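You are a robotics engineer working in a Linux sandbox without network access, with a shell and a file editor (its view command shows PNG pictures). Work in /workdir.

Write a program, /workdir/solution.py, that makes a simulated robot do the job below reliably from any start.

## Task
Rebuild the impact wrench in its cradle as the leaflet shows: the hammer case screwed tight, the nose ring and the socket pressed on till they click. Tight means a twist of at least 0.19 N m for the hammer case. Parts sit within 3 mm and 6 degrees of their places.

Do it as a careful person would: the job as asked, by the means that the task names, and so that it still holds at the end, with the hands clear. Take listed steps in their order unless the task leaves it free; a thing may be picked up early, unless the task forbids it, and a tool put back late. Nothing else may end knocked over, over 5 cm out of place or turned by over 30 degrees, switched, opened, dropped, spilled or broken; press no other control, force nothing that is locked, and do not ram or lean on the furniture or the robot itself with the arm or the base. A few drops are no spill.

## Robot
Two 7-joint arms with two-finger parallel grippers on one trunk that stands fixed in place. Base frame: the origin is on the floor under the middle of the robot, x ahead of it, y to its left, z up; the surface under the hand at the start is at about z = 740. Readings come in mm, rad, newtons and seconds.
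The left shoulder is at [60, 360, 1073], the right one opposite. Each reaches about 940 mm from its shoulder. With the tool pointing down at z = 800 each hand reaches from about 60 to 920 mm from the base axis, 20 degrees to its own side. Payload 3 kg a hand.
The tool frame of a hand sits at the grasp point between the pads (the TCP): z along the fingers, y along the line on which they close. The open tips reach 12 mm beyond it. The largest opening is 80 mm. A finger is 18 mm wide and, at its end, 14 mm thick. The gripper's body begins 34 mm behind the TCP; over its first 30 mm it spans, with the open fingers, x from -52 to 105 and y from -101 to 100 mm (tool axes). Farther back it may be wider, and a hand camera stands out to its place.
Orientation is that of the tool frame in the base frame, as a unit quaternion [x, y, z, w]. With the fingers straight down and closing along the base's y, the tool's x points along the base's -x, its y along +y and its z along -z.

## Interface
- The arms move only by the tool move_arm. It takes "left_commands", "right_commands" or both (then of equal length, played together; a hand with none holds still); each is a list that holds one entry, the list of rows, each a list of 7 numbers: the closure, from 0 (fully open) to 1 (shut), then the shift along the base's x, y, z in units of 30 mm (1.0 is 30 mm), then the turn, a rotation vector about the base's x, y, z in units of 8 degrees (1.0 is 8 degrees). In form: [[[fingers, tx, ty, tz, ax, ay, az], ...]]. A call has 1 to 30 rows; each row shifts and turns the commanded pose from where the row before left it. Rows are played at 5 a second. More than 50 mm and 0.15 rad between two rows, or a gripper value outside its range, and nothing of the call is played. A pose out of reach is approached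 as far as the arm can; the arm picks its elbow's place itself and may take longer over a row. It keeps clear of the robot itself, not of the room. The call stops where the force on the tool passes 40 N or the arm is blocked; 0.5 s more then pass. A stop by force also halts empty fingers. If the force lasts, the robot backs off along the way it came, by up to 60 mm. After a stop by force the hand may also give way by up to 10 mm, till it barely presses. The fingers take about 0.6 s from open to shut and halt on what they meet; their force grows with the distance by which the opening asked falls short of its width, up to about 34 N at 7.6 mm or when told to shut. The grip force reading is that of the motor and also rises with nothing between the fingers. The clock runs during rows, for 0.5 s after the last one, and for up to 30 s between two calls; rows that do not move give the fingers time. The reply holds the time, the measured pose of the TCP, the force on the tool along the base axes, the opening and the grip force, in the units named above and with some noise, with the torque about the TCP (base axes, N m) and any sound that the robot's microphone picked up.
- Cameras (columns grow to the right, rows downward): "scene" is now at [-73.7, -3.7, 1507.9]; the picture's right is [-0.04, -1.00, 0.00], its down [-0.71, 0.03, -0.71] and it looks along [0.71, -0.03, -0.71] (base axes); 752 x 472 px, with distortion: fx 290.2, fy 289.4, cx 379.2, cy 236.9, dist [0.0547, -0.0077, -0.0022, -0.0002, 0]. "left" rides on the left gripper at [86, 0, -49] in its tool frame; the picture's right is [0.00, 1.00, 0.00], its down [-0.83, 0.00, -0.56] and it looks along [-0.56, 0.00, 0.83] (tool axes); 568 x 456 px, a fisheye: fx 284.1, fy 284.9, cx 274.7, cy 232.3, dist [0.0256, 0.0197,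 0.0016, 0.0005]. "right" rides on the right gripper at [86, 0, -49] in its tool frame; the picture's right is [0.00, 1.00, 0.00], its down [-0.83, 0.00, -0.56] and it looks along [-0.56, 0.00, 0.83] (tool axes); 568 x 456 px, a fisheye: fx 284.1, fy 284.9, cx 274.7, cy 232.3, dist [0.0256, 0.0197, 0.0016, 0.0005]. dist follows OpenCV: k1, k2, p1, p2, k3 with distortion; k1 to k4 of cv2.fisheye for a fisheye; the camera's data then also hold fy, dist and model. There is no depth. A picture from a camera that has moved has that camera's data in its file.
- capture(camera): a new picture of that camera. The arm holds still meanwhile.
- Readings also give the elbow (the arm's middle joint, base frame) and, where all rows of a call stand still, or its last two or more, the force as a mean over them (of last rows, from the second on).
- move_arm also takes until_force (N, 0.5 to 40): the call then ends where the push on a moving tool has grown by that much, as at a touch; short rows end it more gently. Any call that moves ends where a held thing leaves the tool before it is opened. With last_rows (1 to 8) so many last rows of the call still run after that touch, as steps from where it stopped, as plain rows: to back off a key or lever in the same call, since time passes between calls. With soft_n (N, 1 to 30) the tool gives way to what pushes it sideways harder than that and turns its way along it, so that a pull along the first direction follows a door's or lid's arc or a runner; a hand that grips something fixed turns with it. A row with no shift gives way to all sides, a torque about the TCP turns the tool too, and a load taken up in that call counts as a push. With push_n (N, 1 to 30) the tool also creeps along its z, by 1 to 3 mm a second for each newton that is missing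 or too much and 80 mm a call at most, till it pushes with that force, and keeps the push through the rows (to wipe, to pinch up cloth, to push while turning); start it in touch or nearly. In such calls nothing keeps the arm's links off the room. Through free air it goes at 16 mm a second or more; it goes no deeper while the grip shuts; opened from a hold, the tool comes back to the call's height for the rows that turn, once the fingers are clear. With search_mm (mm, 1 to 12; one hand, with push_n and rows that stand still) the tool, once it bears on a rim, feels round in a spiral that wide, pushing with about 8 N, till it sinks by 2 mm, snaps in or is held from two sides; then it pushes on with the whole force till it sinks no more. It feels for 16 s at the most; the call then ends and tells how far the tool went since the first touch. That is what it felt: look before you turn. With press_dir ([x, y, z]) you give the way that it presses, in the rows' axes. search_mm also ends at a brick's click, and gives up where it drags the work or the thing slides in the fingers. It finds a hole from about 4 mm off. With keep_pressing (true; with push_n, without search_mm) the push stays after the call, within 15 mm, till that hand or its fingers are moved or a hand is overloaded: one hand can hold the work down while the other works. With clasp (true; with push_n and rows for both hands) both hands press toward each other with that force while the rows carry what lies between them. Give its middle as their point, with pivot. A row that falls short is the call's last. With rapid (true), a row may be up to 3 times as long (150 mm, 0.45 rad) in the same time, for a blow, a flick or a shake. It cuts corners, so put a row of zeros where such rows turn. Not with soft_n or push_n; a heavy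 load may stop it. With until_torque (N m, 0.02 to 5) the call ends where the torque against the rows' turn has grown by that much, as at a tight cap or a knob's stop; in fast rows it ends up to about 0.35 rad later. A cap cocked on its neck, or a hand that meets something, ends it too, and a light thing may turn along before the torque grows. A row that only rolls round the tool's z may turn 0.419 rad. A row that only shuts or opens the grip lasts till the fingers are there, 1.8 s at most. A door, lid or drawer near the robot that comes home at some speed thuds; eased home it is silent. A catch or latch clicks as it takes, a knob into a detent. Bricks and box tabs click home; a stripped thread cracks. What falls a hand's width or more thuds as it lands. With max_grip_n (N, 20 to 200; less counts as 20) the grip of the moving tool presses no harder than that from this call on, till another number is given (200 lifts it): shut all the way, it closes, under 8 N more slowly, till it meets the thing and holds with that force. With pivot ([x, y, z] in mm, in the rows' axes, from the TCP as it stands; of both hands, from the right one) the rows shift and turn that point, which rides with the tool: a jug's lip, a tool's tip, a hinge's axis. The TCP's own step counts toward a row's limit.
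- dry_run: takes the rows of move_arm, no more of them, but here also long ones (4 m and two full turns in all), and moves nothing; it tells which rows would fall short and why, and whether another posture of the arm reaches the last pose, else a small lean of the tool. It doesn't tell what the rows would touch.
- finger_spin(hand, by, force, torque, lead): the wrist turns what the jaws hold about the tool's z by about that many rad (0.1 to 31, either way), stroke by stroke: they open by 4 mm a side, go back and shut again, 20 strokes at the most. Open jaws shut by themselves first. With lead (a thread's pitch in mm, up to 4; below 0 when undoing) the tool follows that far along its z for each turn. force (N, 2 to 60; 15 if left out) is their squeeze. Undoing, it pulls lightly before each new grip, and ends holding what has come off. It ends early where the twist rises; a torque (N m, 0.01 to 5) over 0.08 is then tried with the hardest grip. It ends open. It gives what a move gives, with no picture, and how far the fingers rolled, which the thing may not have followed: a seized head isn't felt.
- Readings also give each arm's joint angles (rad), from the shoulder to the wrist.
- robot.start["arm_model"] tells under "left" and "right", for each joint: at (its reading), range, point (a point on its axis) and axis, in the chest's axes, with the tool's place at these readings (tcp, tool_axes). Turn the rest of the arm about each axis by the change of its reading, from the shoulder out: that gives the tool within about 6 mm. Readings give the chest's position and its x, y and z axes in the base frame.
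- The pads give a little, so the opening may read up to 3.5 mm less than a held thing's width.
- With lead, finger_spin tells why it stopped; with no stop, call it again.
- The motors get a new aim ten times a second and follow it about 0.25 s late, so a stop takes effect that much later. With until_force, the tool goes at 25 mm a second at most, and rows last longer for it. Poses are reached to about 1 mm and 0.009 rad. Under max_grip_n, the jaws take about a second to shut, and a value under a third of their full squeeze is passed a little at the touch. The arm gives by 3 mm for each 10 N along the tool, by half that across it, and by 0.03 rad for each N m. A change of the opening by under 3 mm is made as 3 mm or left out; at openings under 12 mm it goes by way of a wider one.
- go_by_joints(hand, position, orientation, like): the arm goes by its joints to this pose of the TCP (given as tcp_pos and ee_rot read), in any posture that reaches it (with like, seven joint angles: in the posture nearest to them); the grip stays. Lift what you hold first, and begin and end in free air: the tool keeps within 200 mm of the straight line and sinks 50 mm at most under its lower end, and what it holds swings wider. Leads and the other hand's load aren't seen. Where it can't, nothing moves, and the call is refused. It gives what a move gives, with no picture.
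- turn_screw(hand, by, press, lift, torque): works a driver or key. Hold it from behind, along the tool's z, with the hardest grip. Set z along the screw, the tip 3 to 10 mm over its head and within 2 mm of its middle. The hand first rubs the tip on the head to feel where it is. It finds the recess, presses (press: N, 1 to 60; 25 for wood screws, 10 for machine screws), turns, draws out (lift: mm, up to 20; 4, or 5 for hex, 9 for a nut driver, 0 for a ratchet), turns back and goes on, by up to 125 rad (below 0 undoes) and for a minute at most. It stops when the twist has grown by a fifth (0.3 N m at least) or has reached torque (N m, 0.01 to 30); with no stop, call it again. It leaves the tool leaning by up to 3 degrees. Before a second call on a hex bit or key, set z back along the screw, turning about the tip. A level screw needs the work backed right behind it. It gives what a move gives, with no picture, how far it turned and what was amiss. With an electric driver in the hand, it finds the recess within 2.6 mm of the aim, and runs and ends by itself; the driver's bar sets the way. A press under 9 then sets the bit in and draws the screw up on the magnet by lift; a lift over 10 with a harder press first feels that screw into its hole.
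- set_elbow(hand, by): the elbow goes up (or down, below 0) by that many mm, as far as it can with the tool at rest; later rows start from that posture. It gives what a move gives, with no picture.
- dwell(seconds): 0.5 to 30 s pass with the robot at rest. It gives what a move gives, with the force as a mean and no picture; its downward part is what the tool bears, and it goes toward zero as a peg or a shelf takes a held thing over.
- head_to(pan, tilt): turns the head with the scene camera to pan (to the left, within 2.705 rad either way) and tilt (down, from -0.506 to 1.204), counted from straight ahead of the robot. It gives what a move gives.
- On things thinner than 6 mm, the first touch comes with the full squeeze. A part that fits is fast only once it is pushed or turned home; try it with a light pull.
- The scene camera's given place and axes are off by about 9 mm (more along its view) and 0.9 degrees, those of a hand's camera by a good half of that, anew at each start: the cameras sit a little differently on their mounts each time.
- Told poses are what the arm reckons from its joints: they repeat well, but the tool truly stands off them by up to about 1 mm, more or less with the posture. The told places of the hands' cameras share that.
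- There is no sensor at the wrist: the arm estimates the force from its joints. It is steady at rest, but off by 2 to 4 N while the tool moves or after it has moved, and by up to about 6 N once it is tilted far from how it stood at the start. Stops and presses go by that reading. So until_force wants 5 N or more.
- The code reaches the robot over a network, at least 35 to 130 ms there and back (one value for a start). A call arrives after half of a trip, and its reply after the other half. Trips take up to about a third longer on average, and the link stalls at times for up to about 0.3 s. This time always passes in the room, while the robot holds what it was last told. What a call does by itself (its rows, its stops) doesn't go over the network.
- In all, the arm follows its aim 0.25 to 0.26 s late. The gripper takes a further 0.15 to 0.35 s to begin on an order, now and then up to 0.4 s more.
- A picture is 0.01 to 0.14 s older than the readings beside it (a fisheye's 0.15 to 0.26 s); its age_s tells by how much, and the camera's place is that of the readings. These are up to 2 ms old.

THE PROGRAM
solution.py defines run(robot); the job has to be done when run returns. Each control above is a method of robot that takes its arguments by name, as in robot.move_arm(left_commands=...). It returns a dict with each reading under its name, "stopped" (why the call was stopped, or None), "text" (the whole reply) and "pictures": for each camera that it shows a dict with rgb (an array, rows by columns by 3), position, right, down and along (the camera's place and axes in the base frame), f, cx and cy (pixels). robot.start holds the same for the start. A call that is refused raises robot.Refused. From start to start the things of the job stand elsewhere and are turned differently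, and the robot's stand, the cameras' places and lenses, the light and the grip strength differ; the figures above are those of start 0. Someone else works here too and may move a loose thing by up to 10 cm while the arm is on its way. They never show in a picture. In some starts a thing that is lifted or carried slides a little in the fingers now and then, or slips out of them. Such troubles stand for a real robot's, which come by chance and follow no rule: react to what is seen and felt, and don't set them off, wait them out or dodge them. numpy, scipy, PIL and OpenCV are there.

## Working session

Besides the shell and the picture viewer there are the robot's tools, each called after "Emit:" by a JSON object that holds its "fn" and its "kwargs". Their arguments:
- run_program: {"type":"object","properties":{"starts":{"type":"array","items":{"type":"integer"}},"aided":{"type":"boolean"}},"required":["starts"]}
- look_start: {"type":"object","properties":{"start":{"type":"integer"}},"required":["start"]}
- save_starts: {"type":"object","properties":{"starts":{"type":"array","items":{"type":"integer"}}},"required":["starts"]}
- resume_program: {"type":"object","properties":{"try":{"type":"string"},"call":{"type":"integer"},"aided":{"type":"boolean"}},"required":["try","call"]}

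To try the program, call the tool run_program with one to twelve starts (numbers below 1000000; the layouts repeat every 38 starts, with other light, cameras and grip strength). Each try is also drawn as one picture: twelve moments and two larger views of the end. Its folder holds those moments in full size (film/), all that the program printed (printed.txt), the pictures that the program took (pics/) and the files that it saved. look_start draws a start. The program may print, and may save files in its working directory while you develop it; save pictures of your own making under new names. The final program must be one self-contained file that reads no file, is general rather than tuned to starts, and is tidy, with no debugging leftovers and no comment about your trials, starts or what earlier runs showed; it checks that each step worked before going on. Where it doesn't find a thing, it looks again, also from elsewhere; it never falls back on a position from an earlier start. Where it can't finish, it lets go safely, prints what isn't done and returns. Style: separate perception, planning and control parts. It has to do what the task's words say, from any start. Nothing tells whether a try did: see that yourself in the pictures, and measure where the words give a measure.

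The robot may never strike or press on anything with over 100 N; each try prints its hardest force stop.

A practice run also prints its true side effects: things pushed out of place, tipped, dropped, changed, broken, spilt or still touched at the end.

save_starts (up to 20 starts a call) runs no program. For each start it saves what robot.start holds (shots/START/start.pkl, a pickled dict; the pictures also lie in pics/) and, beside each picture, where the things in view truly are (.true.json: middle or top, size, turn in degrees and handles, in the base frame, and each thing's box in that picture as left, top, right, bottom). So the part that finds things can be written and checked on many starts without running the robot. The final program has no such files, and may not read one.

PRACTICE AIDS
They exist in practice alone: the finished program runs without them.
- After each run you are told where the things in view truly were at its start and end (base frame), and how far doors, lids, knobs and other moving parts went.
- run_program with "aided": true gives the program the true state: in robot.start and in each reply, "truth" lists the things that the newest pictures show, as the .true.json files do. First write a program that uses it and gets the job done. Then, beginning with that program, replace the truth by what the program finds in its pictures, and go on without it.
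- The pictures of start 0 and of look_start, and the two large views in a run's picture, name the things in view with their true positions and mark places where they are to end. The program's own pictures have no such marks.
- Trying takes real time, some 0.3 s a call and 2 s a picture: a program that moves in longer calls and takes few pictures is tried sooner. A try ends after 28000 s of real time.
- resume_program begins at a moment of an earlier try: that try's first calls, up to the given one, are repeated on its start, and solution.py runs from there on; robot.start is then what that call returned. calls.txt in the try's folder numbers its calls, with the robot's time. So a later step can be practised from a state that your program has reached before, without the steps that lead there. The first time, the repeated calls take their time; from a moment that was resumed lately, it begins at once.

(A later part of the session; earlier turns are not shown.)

```bash
cd /workdir && cat src/00_head.py src/10_geometry.py src/20_models.py
```

```text
"""Rebuilds the impact wrench in its cradle, step by step as its leaflet shows."""

from collections import Counter
from contextlib import suppress
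from dataclasses import dataclass
from functools import cached_property, lru_cache
from itertools import combinations, product

import cv2
import numpy as np
from numpy.lib.stride_tricks import sliding_window_view
from scipy.optimize import least_squares
from scipy.spatial.distance import cdist
from scipy.spatial.transform import Rotation
# ======================================================================
# Geometry
# ======================================================================

UP = np.array([0.0, 0.0, 1.0])


def unit(v):
    v = np.asarray(v, float)
    return v / (np.linalg.norm(v, axis=-1, keepdims=True) + 1e-12)


def turn(axis, degrees):
    """Rotation matrix about an axis."""
    return Rotation.from_rotvec(unit(axis) * np.radians(degrees)).as_matrix()


def swing(a, b):
    """The shortest rotation that takes direction a to direction b."""
    axis = np.cross(a, b)
    if np.linalg.norm(axis) < 1e-9:
        axis = np.cross(a, [0.3, 0.9, 0.1])
    return turn(axis, angle_between(a, b))


def angle_between(a, b):
    return float(np.degrees(np.arccos(np.clip(unit(a) @ unit(b), -1, 1))))


def heading(v):
    return float(np.degrees(np.arctan2(v[1], v[0])))


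def level(degrees):
    """The level direction with this heading."""
    return np.array([np.cos(np.radians(degrees)), np.sin(np.radians(degrees)), 0.0])


def wrap(degrees, period=360.0):
    return (degrees + period / 2) % period - period / 2


class Pose:
    """A rigid placement: rotation matrix R and position p (mm)."""

    def __init__(self, R=None, p=(0, 0, 0)):
        self.R = np.eye(3) if R is None else np.asarray(R, float)
        self.p = np.array(p, float)

    def __matmul__(self, other):
        return Pose(self.R @ other.R, self.R @ other.p + self.p)

    def __call__(self, points):
        return np.asarray(points, float) @ self.R.T + self.p

    def inv(self):
        return Pose(self.R.T, -self.R.T @ self.p)

    def local(self, points):
        return (np.asarray(points, float) - self.p) @ self.R

    def shifted(self, by):
        return Pose(self.R, self.p + by)

    def turned(self, R, about):
        return Pose(R @ self.R, R @ (self.p - about) + about)

    @property
    def axis(self):
        return self.R[:, 2]

    @property
    def tilt(self):
        return angle_between(self.axis, UP)

    @property
    def yaw(self):
        """The turn about the own axis, as it would be with the axis set upright."""
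        return heading((swing(self.axis, UP) @ self.R)[:, 0])


class Shape:
    """A body made of tubes and boxes, with the edges that show in a picture.

    tubes: (inner radius, outer radius, bottom, top[, x, y]); boxes: (middle, half sizes);
    rims: circles (radius, height[, x, y]); walls: (radius, from, radius, to[, x, y]), the
    outline of a round side; lines: further straight edges; period: the turn about z (degrees)
    after which it looks the same, 0 if it is round; clarity: how well its edges show, less than 1
    if it mirrors its surroundings.
    """

    def __init__(self, tubes=(), boxes=(), rims=(), walls=(), lines=(), box_edges=True, period=0, clarity=1.0):
        def padded(rows, n):
            return np.array([list(r) + [0] * (n - len(r)) for r in rows], float).reshape(-1, n)

        self.tubes, self.rims, self.walls = padded(tubes, 6), padded(rims, 4), padded(walls, 6)
        self.boxes = np.array(boxes, float).reshape(-1, 2, 3)
        self.lines = [np.array(line, float) for line in lines]
        for middle, half in self.boxes if box_edges else ():
            for k, a, b in product(range(3), (-1, 1), (-1, 1)):
                ends = np.roll([[-1, a, b], [1, a, b]], k, axis=1)
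                self.lines.append(middle + half * ends)
        self.period, self.clarity = period, clarity
        self._edges = {}

    def edges(self, step):
        """Points and tangents along all fixed edges, about step mm apart."""
        if step not in self._edges:
            points, tangents = [np.zeros((0, 3))], [np.zeros((0, 3))]
            for r, z, x, y in self.rims:
                n = max(8, int(2 * np.pi * r / step))
                a = (np.arange(n) + 0.5) * 2 * np.pi / n
                points.append(np.c_[x + r * np.cos(a), y + r * np.sin(a), np.full(n, z)])
                tangents.append(np.c_[-np.sin(a), np.cos(a), np.zeros(n)])
            for a, b in self.lines:
                n = max(1, int(np.linalg.norm(b - a) / step))
                points.append(a + (b - a) * ((np.arange(n) + 1) / (n + 1))[:, None])
                tangents.append(np.tile(unit(b - a), (n, 1)))
            self._edges[step] = np.vstack(points), np.vstack(tangents)
        return self._edges[step]

    def outline(self, eye, step):
        """The edge points and tangents that are seen from eye (in the shape's own frame)."""
        points, tangents = ([e] for e in self.edges(step))
        for r0, z0, r1, z1, x, y in self.walls:
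            away = np.hypot(eye[0] - x, eye[1] - y)
            cosine = (r0 + (r1 - r0) * (eye[2] - z0) / (z1 - z0)) / max(away, 1e-6)
            if abs(cosine) > 0.9:
                continue
            n = max(1, int((z1 - z0) / step))
            for side in (-1, 1):
                a = np.arctan2(eye[1] - y, eye[0] - x) + side * np.arccos(cosine)
                low = np.array([x + r0 * np.cos(a), y + r0 * np.sin(a), z0])
                high = np.array([x + r1 * np.cos(a), y + r1 * np.sin(a), z1])
                points.append(low + (high - low) * ((np.arange(n) + 0.5) / n)[:, None])
                tangents.append(np.tile(unit(high - low), (n, 1)))
        points, tangents = np.vstack(points), np.vstack(tangents)
        seen = ~self.hides(points, eye, -0.35)
        return points[seen], tangents[seen]

    def hides(self, points, eye, grow=0.0):
        """For each point: does the shape, grown by some mm, lie between it and the eye?"""
        ray = eye - points + 1e-7
        hidden = np.zeros(len(points), bool)
        if len(self.tubes):
            r_in, r_out, z0, z1, x, y = self.tubes.T[:, :, None]
            ta, tb = (z0 - grow - points[:, 2]) / ray[:, 2], (z1 + grow - points[:, 2]) / ray[:, 2]
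            px, py = points[:, 0] - x, points[:, 1] - y
            a = ray[:, 0] ** 2 + ray[:, 1] ** 2
            nearest = -(px * ray[:, 0] + py * ray[:, 1]) / a
            miss = px * px + py * py - nearest * nearest * a
            outer = np.sqrt(np.maximum((r_out + grow) ** 2 - miss, 0) / a)
            inner = np.sqrt(np.maximum(np.where(r_in > 0, (r_in - grow) ** 2, 0) - miss, 0) / a)
            first = np.maximum(np.maximum(np.minimum(ta, tb), nearest - outer), 0)
            last = np.minimum(np.minimum(np.maximum(ta, tb), nearest + outer), 1)
            in_wall = (first < nearest - inner) | (last > nearest + inner)
            hidden |= ((last > first) & in_wall).any(0)
        if len(self.boxes):
            middle, half = self.boxes[:, :1], self.boxes[:, 1:] + grow
            ta, tb = (middle - half - points) / ray, (middle + half - points) / ray
            first = np.maximum(np.minimum(ta, tb).max(-1), 0)
            hidden |= (np.minimum(np.maximum(ta, tb).min(-1), 1) > first).any(0)
        return hidden

    def distance(self, points):
        """How far each point is outside the shape (below 0: inside)."""
        best = np.full(len(points), np.inf)
        if len(self.tubes):
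            r_in, r_out, z0, z1, x, y = self.tubes.T[:, :, None]
            r = np.hypot(points[:, 0] - x, points[:, 1] - y)
            a = np.maximum(r - r_out, np.where(r_in > 0, r_in - r, -np.inf))
            b = np.maximum(points[:, 2] - z1, z0 - points[:, 2])
            outside = np.hypot(np.maximum(a, 0), np.maximum(b, 0))
            best = (outside + np.minimum(np.maximum(a, b), 0)).min(0)
        if len(self.boxes):
            q = np.abs(points - self.boxes[:, :1]) - self.boxes[:, 1:]
            outside = np.linalg.norm(np.maximum(q, 0), axis=-1)
            best = np.minimum(best, (outside + np.minimum(q.max(-1), 0)).min(0))
        return best

    def surface(self, step):
        """Points all over the shape, step mm apart at most."""
        def span(low, high):
            return np.linspace(low, high, 2 + int((high - low) / step))

        points = []
        for r_in, r_out, z0, z1, x, y in self.tubes:
            for r, z in [(r_out, z) for z in span(z0, z1)] + list(product(span(r_in, r_out)[:-1], (z0, z1))):
                a = np.linspace(0, 2 * np.pi, 6 + int(2 * np.pi * r / step), endpoint=False)
                points.append(np.c_[x + r * np.cos(a), y + r * np.sin(a), np.full(len(a), z)])
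        for middle, half in self.boxes:
            for k in range(3):
                sides = [(-h, h) if i == k else span(-h, h) for i, h in enumerate(half)]
                points.append(middle + np.stack(np.meshgrid(*sides), -1).reshape(-1, 3))
        return np.unique(np.vstack(points).round(3), axis=0)

    @cached_property
    def skin(self):
        return self.surface(4.0)

    @cached_property
    def coarse_skin(self):
        return self.surface(12.0)

    @cached_property
    def fine_skin(self):
        return self.surface(1.9)

    @cached_property
    def height(self):
        return float(self.skin[:, 2].max())

    @cached_property
    def middle(self):
        return (self.skin[:, 2].min() + self.height) / 2 * UP

    @cached_property
    def radius(self):
        return float(np.linalg.norm(self.skin - self.middle, axis=1).max())
# ======================================================================
# Models (mm and degrees; a part's z runs up its axis from its underside)
# ======================================================================

SIDES = {"left": 1, "right": -1}
TABLE = 740.0
WALL_FROM_BORE = 610.0
BOARD_THICKNESS = 9.0
FINGERTIP = 12.0
NOMINAL_MOUNT = Pose(np.array([[0, 1, 0], unit([-0.8265, 0, -0.563]), unit([-0.563, 0, 0.8265])]).T, (86, 0, -48.8))

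# The gripper's body, the box at its back, the camera and the wrist, in the tool's frame.
PALM = Shape(boxes=[((0, 0, -53), (20, 102, 17)), ((0, 0, -92), (31, 102, 22)), ((-40, 0, -65), (12, 17, 19)),
                    ((92, 0, -68), (19, 19, 19)), ((52, 0, -88), (22, 8, 12))],
             tubes=[(0, 46, -270, -110)], box_edges=False)


@lru_cache(maxsize=256)
def fingers(opening):
    """The two fingers in the tool's frame."""
    boxes = []
    for side in (-1, 1):
        boxes += [((0, side * (opening / 2 + 7), FINGERTIP - 9.5), (9, 7, 9.5)),
                  ((0, side * (opening / 2 + 14), -11), (10, 7, 4)),
                  ((0, side * (opening / 2 + 17), -25), (10.5, 10, 10))]
    return Shape(boxes=boxes, box_edges=False)


def board(pegs):
    """A parts board with its pegs (radius, top, x, y)."""
    corners = [(x, y, BOARD_THICKNESS) for x, y in ((125, 105), (-125, 105), (-125, -105), (125, -105))]
    return Shape(tubes=[(0, r, BOARD_THICKNESS, top, x, y) for r, top, x, y in pegs],
                 boxes=[((0, 0, BOARD_THICKNESS / 2), (125, 105, BOARD_THICKNESS / 2))],
                 lines=zip(corners, corners[1:] + corners[:1]), box_edges=False)


BOARDS = {"left": board([(13, 17, 5, 60), (4.5, 22, 5, 60), (15, 18, 5, -2), (11, 18, -70, -12)]
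                        + [(r, top, *p) for r, top in ((4.5, 13.5), (2, 20)) for p in ((76, 68), (86, 31), (76, -8))]),
          "right": board([(5.5, 17, -3, -63), (9, 17, -70, 5), (11, 16.5, -3, 3), (7.5, 22, -3, 3),
                          (11, 16.5, -70, 65), (5, 22, -70, 65)])}

# The housing and its cradle have their origin in the middle of the bore's rim, x along the handle.
HOUSING = Shape(tubes=[(25.4, 27.5, -9, 0), (23.7, 30.6, -56, -9), (31.2, 40.1, -66, -42)],
                boxes=[((43.5, 0, -2), (10.5, 17, 43))],
                rims=[(25.5, 0.2), (27.5, -0.5), (27.6, -8.5), (30.4, -9), (40.1, -42)],
                walls=[(27.6, -8, 27.6, -1), (30.8, -42, 30.8, -9)], box_edges=False)
HANDLE = Shape(boxes=[((66, 0, -15), (12, 17, 50)), ((105, 0, -30), (28, 22, 36)), ((150, 0, -10), (24, 32, 56)),
                      ((150, 0, -45), (22, 55, 22))], box_edges=False)
BASE_PLATE = Shape(boxes=[((73, 0, -69.5), (127, 77.5, 4.3))],
                   lines=[((-40, y, -65.2), (190, y, -65.2)) for y in (-77.5, 77.5)], box_edges=False)
RIM_HEIGHT = 74.2
RED_FROM_BORE = 58.0

# The leaflet's stand has its origin on its foot line and x pointing up its face.
LEAFLET_WIDTH, LEAFLET_SLOPE = 420, 60.0
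LEAFLET = Shape(boxes=[((150, 0, 0), (150, LEAFLET_WIDTH / 2 + 15, 0.1))], box_edges=False)

PINS = [12.1 * level(a)[:2] for a in (0, 120, 240)]


def dog_edges(side):
    """The edges of one of the hammer's two wedge-shaped dogs."""
    corners = [side * np.array(c) for c in ((14, -3.6), (22.2, -6.6), (23, 0), (22.2, 6.6), (14, 3.6))]
    top = [((*a, 29), (*b, 29)) for a, b in zip(corners, corners[1:] + corners[:1])]
    return top + [((*c, 22), (*c, 29)) for c in corners if c[1]]


@dataclass(frozen=True, eq=False)
class Part:
    """A kind of part.

    tone: its colour, or colours, against the table's (see tones); waist: width, bottom and top of the round
    stretch that the fingers take; holds: heights of the TCP on its axis; seat: the height of its
    underside over the housing's rim when home; fall: how far above that it may be let go;
    mate: the part that centres it; yaw: its turn in the housing, if that matters; rests: the tilts
    at which it may be put down (upright, leaning so that it rights itself, lying); two_way: whether
    either end may be up; squeeze: how far under its width the fingers are told to shut; play: how
    far it may shift sideways at its home.
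    """
    name: str
    shape: Shape
    tone: tuple
    waist: tuple
    holds: tuple
    seat: float
    fall: float = 6.0
    mate: str = None
    yaw: float = None
    rests: tuple = (0,)
    two_way: bool = False
    squeeze: float = 80.0
    play: float = 0.5

    def tone_gap(self, seen, spread, shade=0.0):
        """How far (in spreads) some tones are from the part's, which shade may darken by so much."""
        off = seen[..., None, :] - np.atleast_2d(self.tone)
        off[..., 0] -= np.clip(off[..., 0], -shade, 0)
        return np.linalg.norm(off / spread, axis=-1).min(-1)

    @property
    def lying_tilts(self):
        return [tilt for tilt in self.rests if tilt > 45]


STATOR = Part("stator", Shape(
    tubes=[(19.4, 22.9, 0, 32), (13.2, 19.5, 2, 29)], rims=[(22.8, 0.3), (22.8, 31.7), (19.4, 31.9)],
    walls=[(22.85, 0, 22.85, 32)]),
    tone=(-0.95, 0.13, -0.02), waist=(45.8, 0, 32), holds=(35,), seat=-42.5, fall=26, rests=(0, 25, 90), two_way=True)
ROTOR = Part("rotor", Shape(
    tubes=[(0, 3.5, 0, 8.5), (0, 12.4, 8.5, 35), (0, 4.9, 35, 64)],
    rims=[(12.2, 8.7), (12.45, 31), (12.4, 35), (5.2, 35), (4.75, 63.8), (3.4, 0)],
    walls=[(12.3, 8.5, 12.4, 35), (4.95, 35, 4.8, 64), (3.5, 0, 3.5, 8)], clarity=0.85),
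    tone=((-0.8, 0.25, 0.06), (-1.2, -0.2, -0.03)), waist=(9.8, 35, 64), holds=(61, 58), seat=-47.5, fall=9,
    rests=(90,))
PLATE = Part("bearing plate", Shape(
    tubes=[(5.4, 24.2, 0, 11.4), (5.4, 23.7, 11, 12)], rims=[(24.2, 0), (23.7, 11.9), (9.45, 12), (5.4, 11.9)],
    walls=[(24.2, 0, 24.2, 11)]),
    tone=(0.3, -0.3, -0.03), waist=(48.4, 0, 11.5), holds=(16,), seat=-10.5, fall=9.5, mate="rotor")
CARRIER = Part("planet carrier", Shape(
    tubes=[(5.6, 19, 0, 4)] + [(0, 1.95, 4, 18.5, *p) for p in PINS],
    rims=[(18.95, 0.3), (19, 3.9), (5.6, 4), (5.5, 0.3)] + [(1.7, 18.3, *p) for p in PINS],
    walls=[(1.95, 4, 1.95, 18, *p) for p in PINS], period=120),
    tone=(-1.2, -0.25, -0.05), waist=(38, 0, 4), holds=(10,), seat=1.8, mate="rotor", yaw=0)
PLANET = Part("planet gear", Shape(
    tubes=[(2.35, 6.8, 0, 9)], rims=[(7.1, 0), (7, 9)] + [(2.1, 9)] * 3, walls=[(7.3, 0, 7.3, 9)]),
    tone=(-0.3, 0.85, 0.3), waist=(14.4, 0, 9), holds=(12.5,), seat=6.3, fall=11, mate="planet carrier",
    rests=(0, 25, 90), two_way=True, play=1.5)
RING_GEAR = Part("ring gear", Shape(
    tubes=[(19.9, 24.3, 0, 14)], rims=[(24.25, 0.2), (24.3, 13.8), (19.9, 13.9), (20, 0.3)],
    walls=[(24.25, 0, 24.25, 14)]),
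    tone=(-0.38, -0.05, -0.02), waist=(48.6, 0, 14), holds=(14,), seat=1.8, mate="planet carrier", two_way=True)
CAM_SHAFT = Part("cam shaft", Shape(
    tubes=[(0, 18.5, 0, 5.5), (0, 5.9, 5, 42), (0, 2.9, 42, 49), (0, 2.4, 49, 50)],
    rims=[(18.5, 0), (18.5, 5.5), (5.85, 5.5), (5.75, 41.9), (2.4, 49.6)] + [(2.4, 5.5, *p) for p in PINS],
    walls=[(5.9, 5.5, 5.9, 42), (2.9, 42, 2.9, 49)], period=120, clarity=0.9),
    tone=(-0.25, -0.24, -0.03), waist=(11.8, 6, 42), holds=(31,), seat=16.2, fall=1.5, mate="planet carrier",
    rests=(0, 30, 110))
SEAT = Part("spring seat", Shape(
    tubes=[(6.5, 15.9, 0, 3), (6.5, 8.7, 3, 8)], rims=[(15.8, 0.3), (15.85, 2.9), (8.8, 3.3), (8.5, 7.7), (6.5, 7.8)],
    walls=[(8.7, 3, 8.7, 8)]),
    tone=(0.0, 0.78, 0.3), waist=(31.8, 0, 3), holds=(7,), seat=21, fall=16, mate="cam shaft")
SPRING = Part("spring", Shape(
    tubes=[(10.1, 13.6, 1, 21)], rims=[(13.5, 1.2), (13.5, 20.8), (10.1, 20.9), (10, 1.5)],
    walls=[(13.9, 2, 13.9, 20)]),
    tone=(-0.5, -1.23, -0.1), waist=(27.6, 1, 21), holds=(16,), seat=24.2, mate="cam shaft", rests=(0, 25, 90),
    two_way=True)
HAMMER = Part("hammer", Shape(
    tubes=[(6.5, 23.3, 0, 22)], boxes=[((s * 18.3, 0, 25.5), (4.2, 4.5, 3.5)) for s in (-1, 1)],
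    rims=[(23.2, 0.3), (23.3, 22), (6.55, 22)], walls=[(23.25, 0, 23.25, 22)],
    lines=dog_edges(1) + dog_edges(-1), box_edges=False, period=180),
    tone=(-1.15, -0.26, -0.04), waist=(46.6, 0, 22), holds=(18,), seat=34.5, mate="cam shaft", yaw=90,
    rests=(0, 25, 90))
ANVIL = Part("anvil", Shape(
    tubes=[(0, 10.4, 0, 7), (0, 8.8, 7, 30.3)],
    boxes=[((0, s * 15.4, 3.5), (3.5, 5.5, 3.5)) for s in (-1, 1)] + [((0, 0, 36.6), (6.2, 6.2, 6.3))],
    rims=[(10.35, 0.3), (10.35, 7), (8.6, 30.3)], walls=[(8.9, 7, 8.9, 30), (10.35, 0, 10.35, 7)], period=180),
    tone=(-0.35, -0.05, 0.0), waist=(17.6, 7, 30), holds=(23,), seat=56.7, fall=3, mate="cam shaft", yaw=90,
    rests=(0, 96))
WASHER = Part("thrust washer", Shape(
    tubes=[(9.6, 14.9, 0.3, 3)], rims=[(14.8, 0.6), (14.85, 3), (9.6, 2.8)]),
    tone=(0.7, -0.2, 0.0), waist=(29.8, 0, 3), holds=(7,), seat=63.7, fall=14, mate="anvil", two_way=True)
CASE = Part("hammer case", Shape(
    tubes=[(28.1, 29.7, 0, 10), (25.2, 29.5, 10, 45), (25.2, 28.4, 45, 76), (10, 23.4, 76, 84), (10, 17.1, 84, 93.4)],
    rims=[(29.5, 0), (28.3, 76), (17.1, 93.2), (10, 93.4)],
    walls=[(29.95, 1, 29.9, 20), (29.75, 20, 29.4, 45), (29.4, 45, 28.5, 75), (17.1, 84, 17.1, 93)],
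    clarity=0.8),
    tone=(-0.36, -0.21, -0.03), waist=(58, 10, 76), holds=(79, 72), seat=-9, fall=10, rests=(0, 90))
NOSE_RING = Part("nose ring", Shape(
    tubes=[(17, 24.6, 1, 9.5), (18, 23, 0, 11)], rims=[(24.6, 1.2), (24.6, 9.3), (17, 9.5), (16.9, 1.2)],
    walls=[(24.85, 1, 24.85, 10)]),
    tone=(-1.03, -0.18, -0.02), waist=(49.4, 1, 10), holds=(12,), seat=75, fall=8, mate="hammer case", two_way=True,
    squeeze=3.0)
SOCKET = Part("socket", Shape(
    tubes=[(7, 13.4, 0, 15), (10, 13.4, 15, 38)], rims=[(13.25, 0.2), (13.25, 37.8)], walls=[(13.45, 0, 13.45, 38)]),
    tone=(-1.2, -0.25, -0.04), waist=(26.9, 0, 38), holds=(26,), seat=87, fall=9, mate="anvil", rests=(0, 90))

# The leaflet's order.
STEPS = [STATOR, ROTOR, PLATE, CARRIER, PLANET, PLANET, PLANET, RING_GEAR, CAM_SHAFT,
         SEAT, SPRING, HAMMER, ANVIL, WASHER, CASE, NOSE_RING, SOCKET]
```

```bash
cd /workdir && cat src/30_view.py src/35_calib.py
```

```text
# ======================================================================
# Perception: pictures and edge fitting
# ======================================================================

class View:
    """One picture of a hand's fisheye camera, with where the camera and the tool stood."""

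    def __init__(self, picture, opening, mount):
        self.rgb = picture["rgb"]
        self.focal = np.array([picture["f"], picture["fy"]])
        self.centre = np.array([picture["cx"], picture["cy"]])
        self.dist = np.array(picture["dist"], float)
        axes = np.array([picture["right"], picture["down"], picture["along"]]).T
        told = Pose(Rotation.from_matrix(axes).as_matrix(), picture["position"])
        self.tool = told @ NOMINAL_MOUNT.inv()
        self.opening, self.table_tone, self.misfit = opening, np.zeros(3), np.zeros(3)
        self.remount(mount)

    def remount(self, mount):
        self.camera = self.tool @ mount
        self.eye = self.camera.p

    def shift(self, by):
        self.tool, self.camera, self.eye = self.tool.shifted(by), self.camera.shifted(by), self.eye + by

    def _stretch(self, angle):
        a2, k = angle * angle, self.dist
        return 1 + a2 * (k[0] + a2 * (k[1] + a2 * (k[2] + a2 * k[3])))

    def project(self, points):
        q = self.camera.local(points)
        r = np.hypot(q[..., 0], q[..., 1]) + 1e-9
        angle = np.arctan2(r, q[..., 2])
        return q[..., :2] * (angle * self._stretch(angle) / r)[..., None] * self.focal + self.centre

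    def rays(self, pixels):
        """Unit directions in the camera's own axes."""
        m = (np.asarray(pixels, float) - self.centre) / self.focal
        r = np.linalg.norm(m, axis=-1) + 1e-12
        angle = r
        for _ in range(8):
            angle = r / self._stretch(angle)
        return np.concatenate([m * (np.sin(angle) / r)[..., None], np.cos(angle)[..., None]], -1)

    def framed(self, pixels, margin=6):
        """Which pixels lie in the picture, clear of its dark corners and of the gripper's body?"""
        height, width = self.rgb.shape[:2]
        u, v = pixels[..., 0], pixels[..., 1]
        body = height - 45 - 35 * ((u - self.centre[0]) / (width / 2)) ** 2
        return ((u > margin) & (u < width - margin) & (v > margin) & (v < body)
                & (np.linalg.norm(pixels - self.centre, axis=-1) < 305))

    def shows(self, points):
        """Which points are in the picture and not behind the fingers?"""
        covered = fingers(self.opening).hides(self.tool.local(points), self.tool.local(self.eye), 1.0)
        return self.framed(self.project(points)) & ~covered

    @cached_property
    def smooth(self):
        return cv2.GaussianBlur(self.rgb.astype(np.float32), (0, 0), 0.6)

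    def edge_offsets(self, pixels, normals, reach):
        """Along each normal, the way (pixels) to the likeliest edge and how clear it is (0 to 1)."""
        steps = np.arange(-np.ceil(reach) - 1, np.ceil(reach) + 1.1, 0.5)
        across = pixels[:, None] + steps[:, None] * normals[:, None]
        along = (normals[:, ::-1] * [1, -1])[:, None]
        profile = sum(sample(self.smooth, across + k * along, cv2.INTER_CUBIC) for k in (-1.3, 0, 1.3)) / 3
        slope = np.linalg.norm(profile[:, 2:] - profile[:, :-2], axis=-1) / np.sqrt(3)
        left, mid, right = slope[:, :-2], slope[:, 1:-1], slope[:, 2:]
        contrast = mid / (profile[:, 2:-2].mean(-1) + 25)
        clear = contrast ** 2 / (contrast ** 2 + 0.06 ** 2)
        rank = ((mid >= left) & (mid > right)) * clear * contrast ** 0.3 * np.exp(-(steps[2:-2] / reach) ** 2)
        at = np.arange(len(pixels)), rank.argmax(1)
        bend = np.minimum(left[at] + right[at] - 2 * mid[at], -1e-6)
        shift = np.clip((left[at] - right[at]) / (2 * bend), -0.5, 0.5)
        return steps[2:-2][at[1]] + 0.5 * shift, clear[at] * (rank[at] > 0)


def sample(image, pixels, how=cv2.INTER_LINEAR):
    """The image's values at a 2-D array of pixel places."""
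    pixels = np.asarray(pixels, np.float32)
    return cv2.remap(image, pixels[..., 0], pixels[..., 1], how, borderMode=cv2.BORDER_REPLICATE)


def disc(radius):
    """A round kernel."""
    a = np.arange(-int(radius), int(radius) + 1)
    return (np.hypot(a, a[:, None]) <= radius + 0.3).astype(np.uint8)


def screened(view, points, screens, grow=0.5):
    """Which points are hidden by one of the screens, solids given as (shape, pose)?"""
    hidden = np.zeros(len(points), bool)
    for shape, pose in screens:
        if shape is not PALM or np.linalg.norm(pose.p - view.tool.p) > 10:
            hidden |= shape.hides(pose.local(points), pose.local(view.eye), grow)
    return hidden


def visible_edges(view, shape, pose, step, screens=()):
    """Points, pixels and picture normals of the shape's edges that the view shows."""
    points, tangents = shape.outline(pose.local(view.eye), step)
    points, tangents = pose(points), tangents @ pose.R.T
    keep = view.shows(points) & (np.abs(np.sum(tangents * unit(points - view.eye), 1)) < 0.96)
    keep &= ~screened(view, points, screens)
    points, tangents = points[keep], tangents[keep]
    pixels = view.project(points)
    along = unit(view.project(points + 0.1 * tangents) - pixels)
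    return points, pixels, along[:, ::-1] * [1, -1]


def pixel_rates(view, points, pixels, normals):
    """How far each edge moves along its normal (pixels) for 1 mm along the base's axes."""
    moved = view.project(points + 0.1 * np.eye(3)[:, None])
    return np.sum((moved - pixels) * normals, -1).T / 0.1


@dataclass
class Fit:
    """A pose found in pictures; score is the share of the shape's edges that were seen there."""
    pose: Pose
    score: float


def fit_pose(views, shape, start, shift=(9, 9, 9), twist=(30, 30, 30), axes=np.eye(3), screens=(),
             reaches=(5, 4, 3, 2, 1.5, 1.5), step=1.5, expected=None):
    """Moves the shape from start until its edges lie on the pictures' edges.

    shift (mm) and twist (degrees) tell how far, along axes, it may be from the expected pose.
    """
    expected = expected or start
    middle = shape.middle
    frame = np.kron(np.eye(2), axes.T)
    prior = frame.T @ np.diag(1 / np.r_[shift, np.radians(twist)] ** 2) @ frame
    pose, score = start, 0.0
    for reach in reaches:
        about, rows, gaps, clear = pose(middle), [], [], []
        for view in views:
            points, pixels, normals = visible_edges(view, shape, pose, step, screens)
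            if len(points):
                gap, strength = view.edge_offsets(pixels, normals, reach)
                rates = pixel_rates(view, points, pixels, normals)
                rows.append(np.c_[rates, np.cross(points - about, rates)])
                gaps.append(gap)
                clear.append(strength)
        if not rows:
            return Fit(pose, 0.0)
        rows, gaps, clear = np.vstack(rows), np.concatenate(gaps), np.concatenate(clear)
        off = np.r_[about - expected(middle), Rotation.from_matrix(pose.R @ expected.R.T).as_rotvec()]
        move = np.zeros(6)
        for width in (0.6 * reach, 0.4 * reach, 0.3 * reach):
            weight = clear / (1 + ((gaps - rows @ move) / width) ** 2) ** 2
            weighted = rows.T * weight
            move = np.linalg.solve(weighted @ rows + prior, weighted @ gaps - prior @ off)
        pose = pose.turned(Rotation.from_rotvec(move[3:]).as_matrix(), about).shifted(move[:3])
        score = float(np.mean(clear * np.exp(-((gaps - rows @ move) / 0.9) ** 2)))
    return Fit(pose, score / shape.clarity)
# ======================================================================
# Perception: how the camera sits on the hand
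# ======================================================================

def reading_errors(views):
    """Splits the views' misfits with the tool's readings into a shift that turns with the tool and a fixed one."""
    rows = np.vstack([np.c_[view.tool.R @ NOMINAL_MOUNT.R, np.eye(3)] for view in views])
    misfits, slack = np.concatenate([view.misfit for view in views]), np.array([0.1, 0.1, 3, 0.7, 0.7, 0.7])
    found = np.linalg.solve(rows.T @ rows + np.diag((0.16 / slack) ** 2), rows.T @ misfits)
    return NOMINAL_MOUNT.R @ found[:3], found[3:]


def top_view(view, box, height):
    """The picture laid flat on a level plane (1 pixel a mm) and where that is trustworthy."""
    x, y = np.meshgrid(np.arange(box[0], box[1]), np.arange(box[2], box[3]), indexing="ij")
    points = np.dstack([x, y, np.full(x.shape, height)]).astype(float)
    pixels = view.project(points)
    slant = np.sum((points - view.eye) ** 2, -1) / abs(view.eye[2] - height)
    good = view.framed(pixels) & (pixels[..., 1] < view.centre[1] + 65) & (slant < 480)
    return sample(view.smooth, pixels), good


def match_bench(views, box, height, span, half=13):
    """Marks on the bench that two views share: rows of (view, view, ray, ray)."""
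    flats, matches = [], []
    for view in views:
        flat, good = top_view(view, box, height)
        grey = np.log(flat.mean(-1) + 8)
        grey = cv2.GaussianBlur(grey, (0, 0), 1) - cv2.GaussianBlur(grey, (0, 0), 5)
        good = cv2.erode(good.astype(np.uint8), np.ones((2 * half + 9,) * 2, np.uint8))
        good[:half + span], good[-half - span:], good[:, :half + span], good[:, -half - span:] = 0, 0, 0, 0
        flats.append((grey, good))
    for i, (grey, good) in enumerate(flats):
        corners = cv2.goodFeaturesToTrack(np.clip(grey, -0.12, 0.12), 120, 0.02, 12, mask=good, blockSize=13)
        for c, r in [] if corners is None else corners[:, 0].astype(int):
            patch, wide = grey[r - half:r + half + 1, c - half:c + half + 1], half + span
            for j, (other, other_good) in enumerate(flats):
                if j == i or not other_good[r, c]:
                    continue
                around = other[r - wide:r + wide + 1, c - wide:c + wide + 1]
                peak = sharp_peak(cv2.matchTemplate(around, patch, cv2.TM_CCOEFF_NORMED))
                if peak is not None:
                    here = np.array([box[0] + r, box[2] + c, height], float)
                    there = here + [*(peak - span), 0]
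                    rays = unit(views[i].camera.local(here)), unit(views[j].camera.local(there))
                    matches.append((i, j, *rays[0], *rays[1]))
    return np.array(matches).reshape(-1, 8)


def sharp_peak(likeness):
    """The place of a high and pointed peak, finer than a pixel, or None."""
    a, b = np.unravel_index(likeness.argmax(), likeness.shape)
    if likeness[a, b] < 0.8 or min(a, b) == 0 or max(a, b) == len(likeness) - 1:
        return None
    n = likeness[a - 1:a + 2, b - 1:b + 2].astype(float)
    mixed = (n[2, 2] + n[0, 0] - n[0, 2] - n[2, 0]) / 4
    bend = -np.array([[n[0, 1] + n[2, 1] - 2 * n[1, 1], mixed], [mixed, n[1, 0] + n[1, 2] - 2 * n[1, 1]]])
    if np.linalg.eigvalsh(bend)[0] < 0.015:
        return None
    fine = np.linalg.solve(bend, [(n[2, 1] - n[0, 1]) / 2, (n[1, 2] - n[1, 0]) / 2])
    return np.array([a, b]) + fine if np.abs(fine).max() <= 1 else None


def adjust_bundle(views, matches, mount, slack):
    """The mount, within slack (mm) of the given one, and the small errors of the told tool poses
    that make matching rays meet. Returns the mount, the cameras' poses and the marks' heights."""
    first, second = matches[:, 0].astype(int), matches[:, 1].astype(int)
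    tools = np.array([v.tool.R for v in views]), np.array([v.tool.p for v in views])
    scale = np.r_[slack, [0.01] * 3, np.tile([0.3] * 3 + [0.0008] * 3, len(views))]

    def place(x):
        x = (x * scale).reshape(-1, 6)
        new = Pose(Rotation.from_rotvec(x[0, 3:]).as_matrix() @ mount.R, mount.p + x[0, :3])
        R = Rotation.from_rotvec(x[1:, 3:]).as_matrix() @ tools[0] @ new.R
        p = tools[1] + tools[0] @ new.p + x[1:, :3]
        a = np.einsum("nij,nj->ni", R[first], matches[:, 2:5])
        b = np.einsum("nij,nj->ni", R[second], matches[:, 5:8])
        base, normal = p[second] - p[first], np.cross(a, b)
        far = np.sum(np.cross(base, b) * normal, 1) / np.sum(normal ** 2, 1)
        return new, R, p, np.sum(base * unit(normal), 1), p[first, 2] + a[:, 2] * far

    def errors(x):
        gap = place(x)[3] / 0.3
        return np.r_[gap / (1 + gap ** 2) ** 0.25, x]

    new, R, p, gap, heights = place(least_squares(errors, np.zeros(len(scale))).x)
    return new, [Pose(*pair) for pair in zip(R, p)], heights[np.abs(gap) < 0.5]


def pad_edges(opening):
    """Points and tangents on three edges of each finger pad, in the tool's frame."""
    rows = []
    for side in (-1, 1):
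        rows += [(8.75, side * (opening / 2 + y), 9.7, 0, 1, 0) for y in np.arange(2.5, 8.6)]
        rows += [(-8.75, side * (opening / 2 + y), -5.4, 0, 1, 0) for y in np.arange(2.5, 6.6)]
        rows += [(8.75, side * (opening / 2 + 9.3), z, 0, 0, 1) for z in np.arange(-3.5, 8.6, 1.5)]
    return np.array(rows)[:, :3], np.array(rows)[:, 3:]


def seat_on_fingers(views, mount):
    """Shifts the mount until the fingers are where the pictures show them; also gives the score."""
    def measure(trial, reach):
        rows, gaps, clear = [], [], []
        for view in views:
            view.remount(trial)
            points, tangents = pad_edges(view.opening)
            points, pixels = view.tool(points), view.project(view.tool(points))
            normals = unit(view.project(points + 0.1 * tangents @ view.tool.R.T) - pixels)[:, ::-1] * [1, -1]
            gap, strength = view.edge_offsets(pixels, normals, reach)
            rows.append(-pixel_rates(view, points, pixels, normals) @ view.tool.R)
            gaps.append(gap)
            clear.append(strength)
        return np.vstack(rows), np.concatenate(gaps), np.concatenate(clear)

    def score(trial, reach):
        _, gaps, clear = measure(trial, reach)
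        return float(np.mean(clear * np.exp(-(gaps / (0.6 * reach)) ** 2)))

    mount = max((mount.shifted((0, 0, dz)) for dz in np.arange(-16, 16.1)), key=lambda m: score(m, 4))
    for reach in (6, 4, 3, 2, 2):
        rows, gaps, clear = measure(mount, reach)
        weighted = rows.T * clear / (1 + (gaps / (0.5 * reach)) ** 2) ** 2
        mount = mount.shifted(np.linalg.solve(weighted @ rows + np.eye(3), weighted @ gaps))
    return mount, score(mount, 1.5)


def calibrate(views, box, height):
    """Finds the camera's mount and the bench's height, and corrects the views. None if unsure."""
    matches = match_bench(views, box, height, 18)
    if len(matches) < 60:
        return None
    mount, _, _ = adjust_bundle(views, matches, NOMINAL_MOUNT, (6, 6, 0.1))
    mount, _ = seat_on_fingers(views, mount)
    matches = match_bench(views, box, height, 7)
    if len(matches) < 60:
        return None
    mount, _, _ = adjust_bundle(views, matches, mount, (0.5, 0.5, 0.1))
    mount, score = seat_on_fingers(views, mount)
    _, cameras, heights = adjust_bundle(views, matches, mount, (0.01, 0.01, 0.01))
    for view, camera in zip(views, cameras):
        view.tool = camera @ mount.inv()
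        view.remount(mount)
    levels = np.arange(height - 6, height + 6, 0.1)[:, None]
    votes = sum(np.exp(-((heights - levels - up) / 0.4) ** 2).sum(1) for up in (0, BOARD_THICKNESS))
    return (mount, float(levels[votes.argmax(), 0])) if score > 0.45 else None
```

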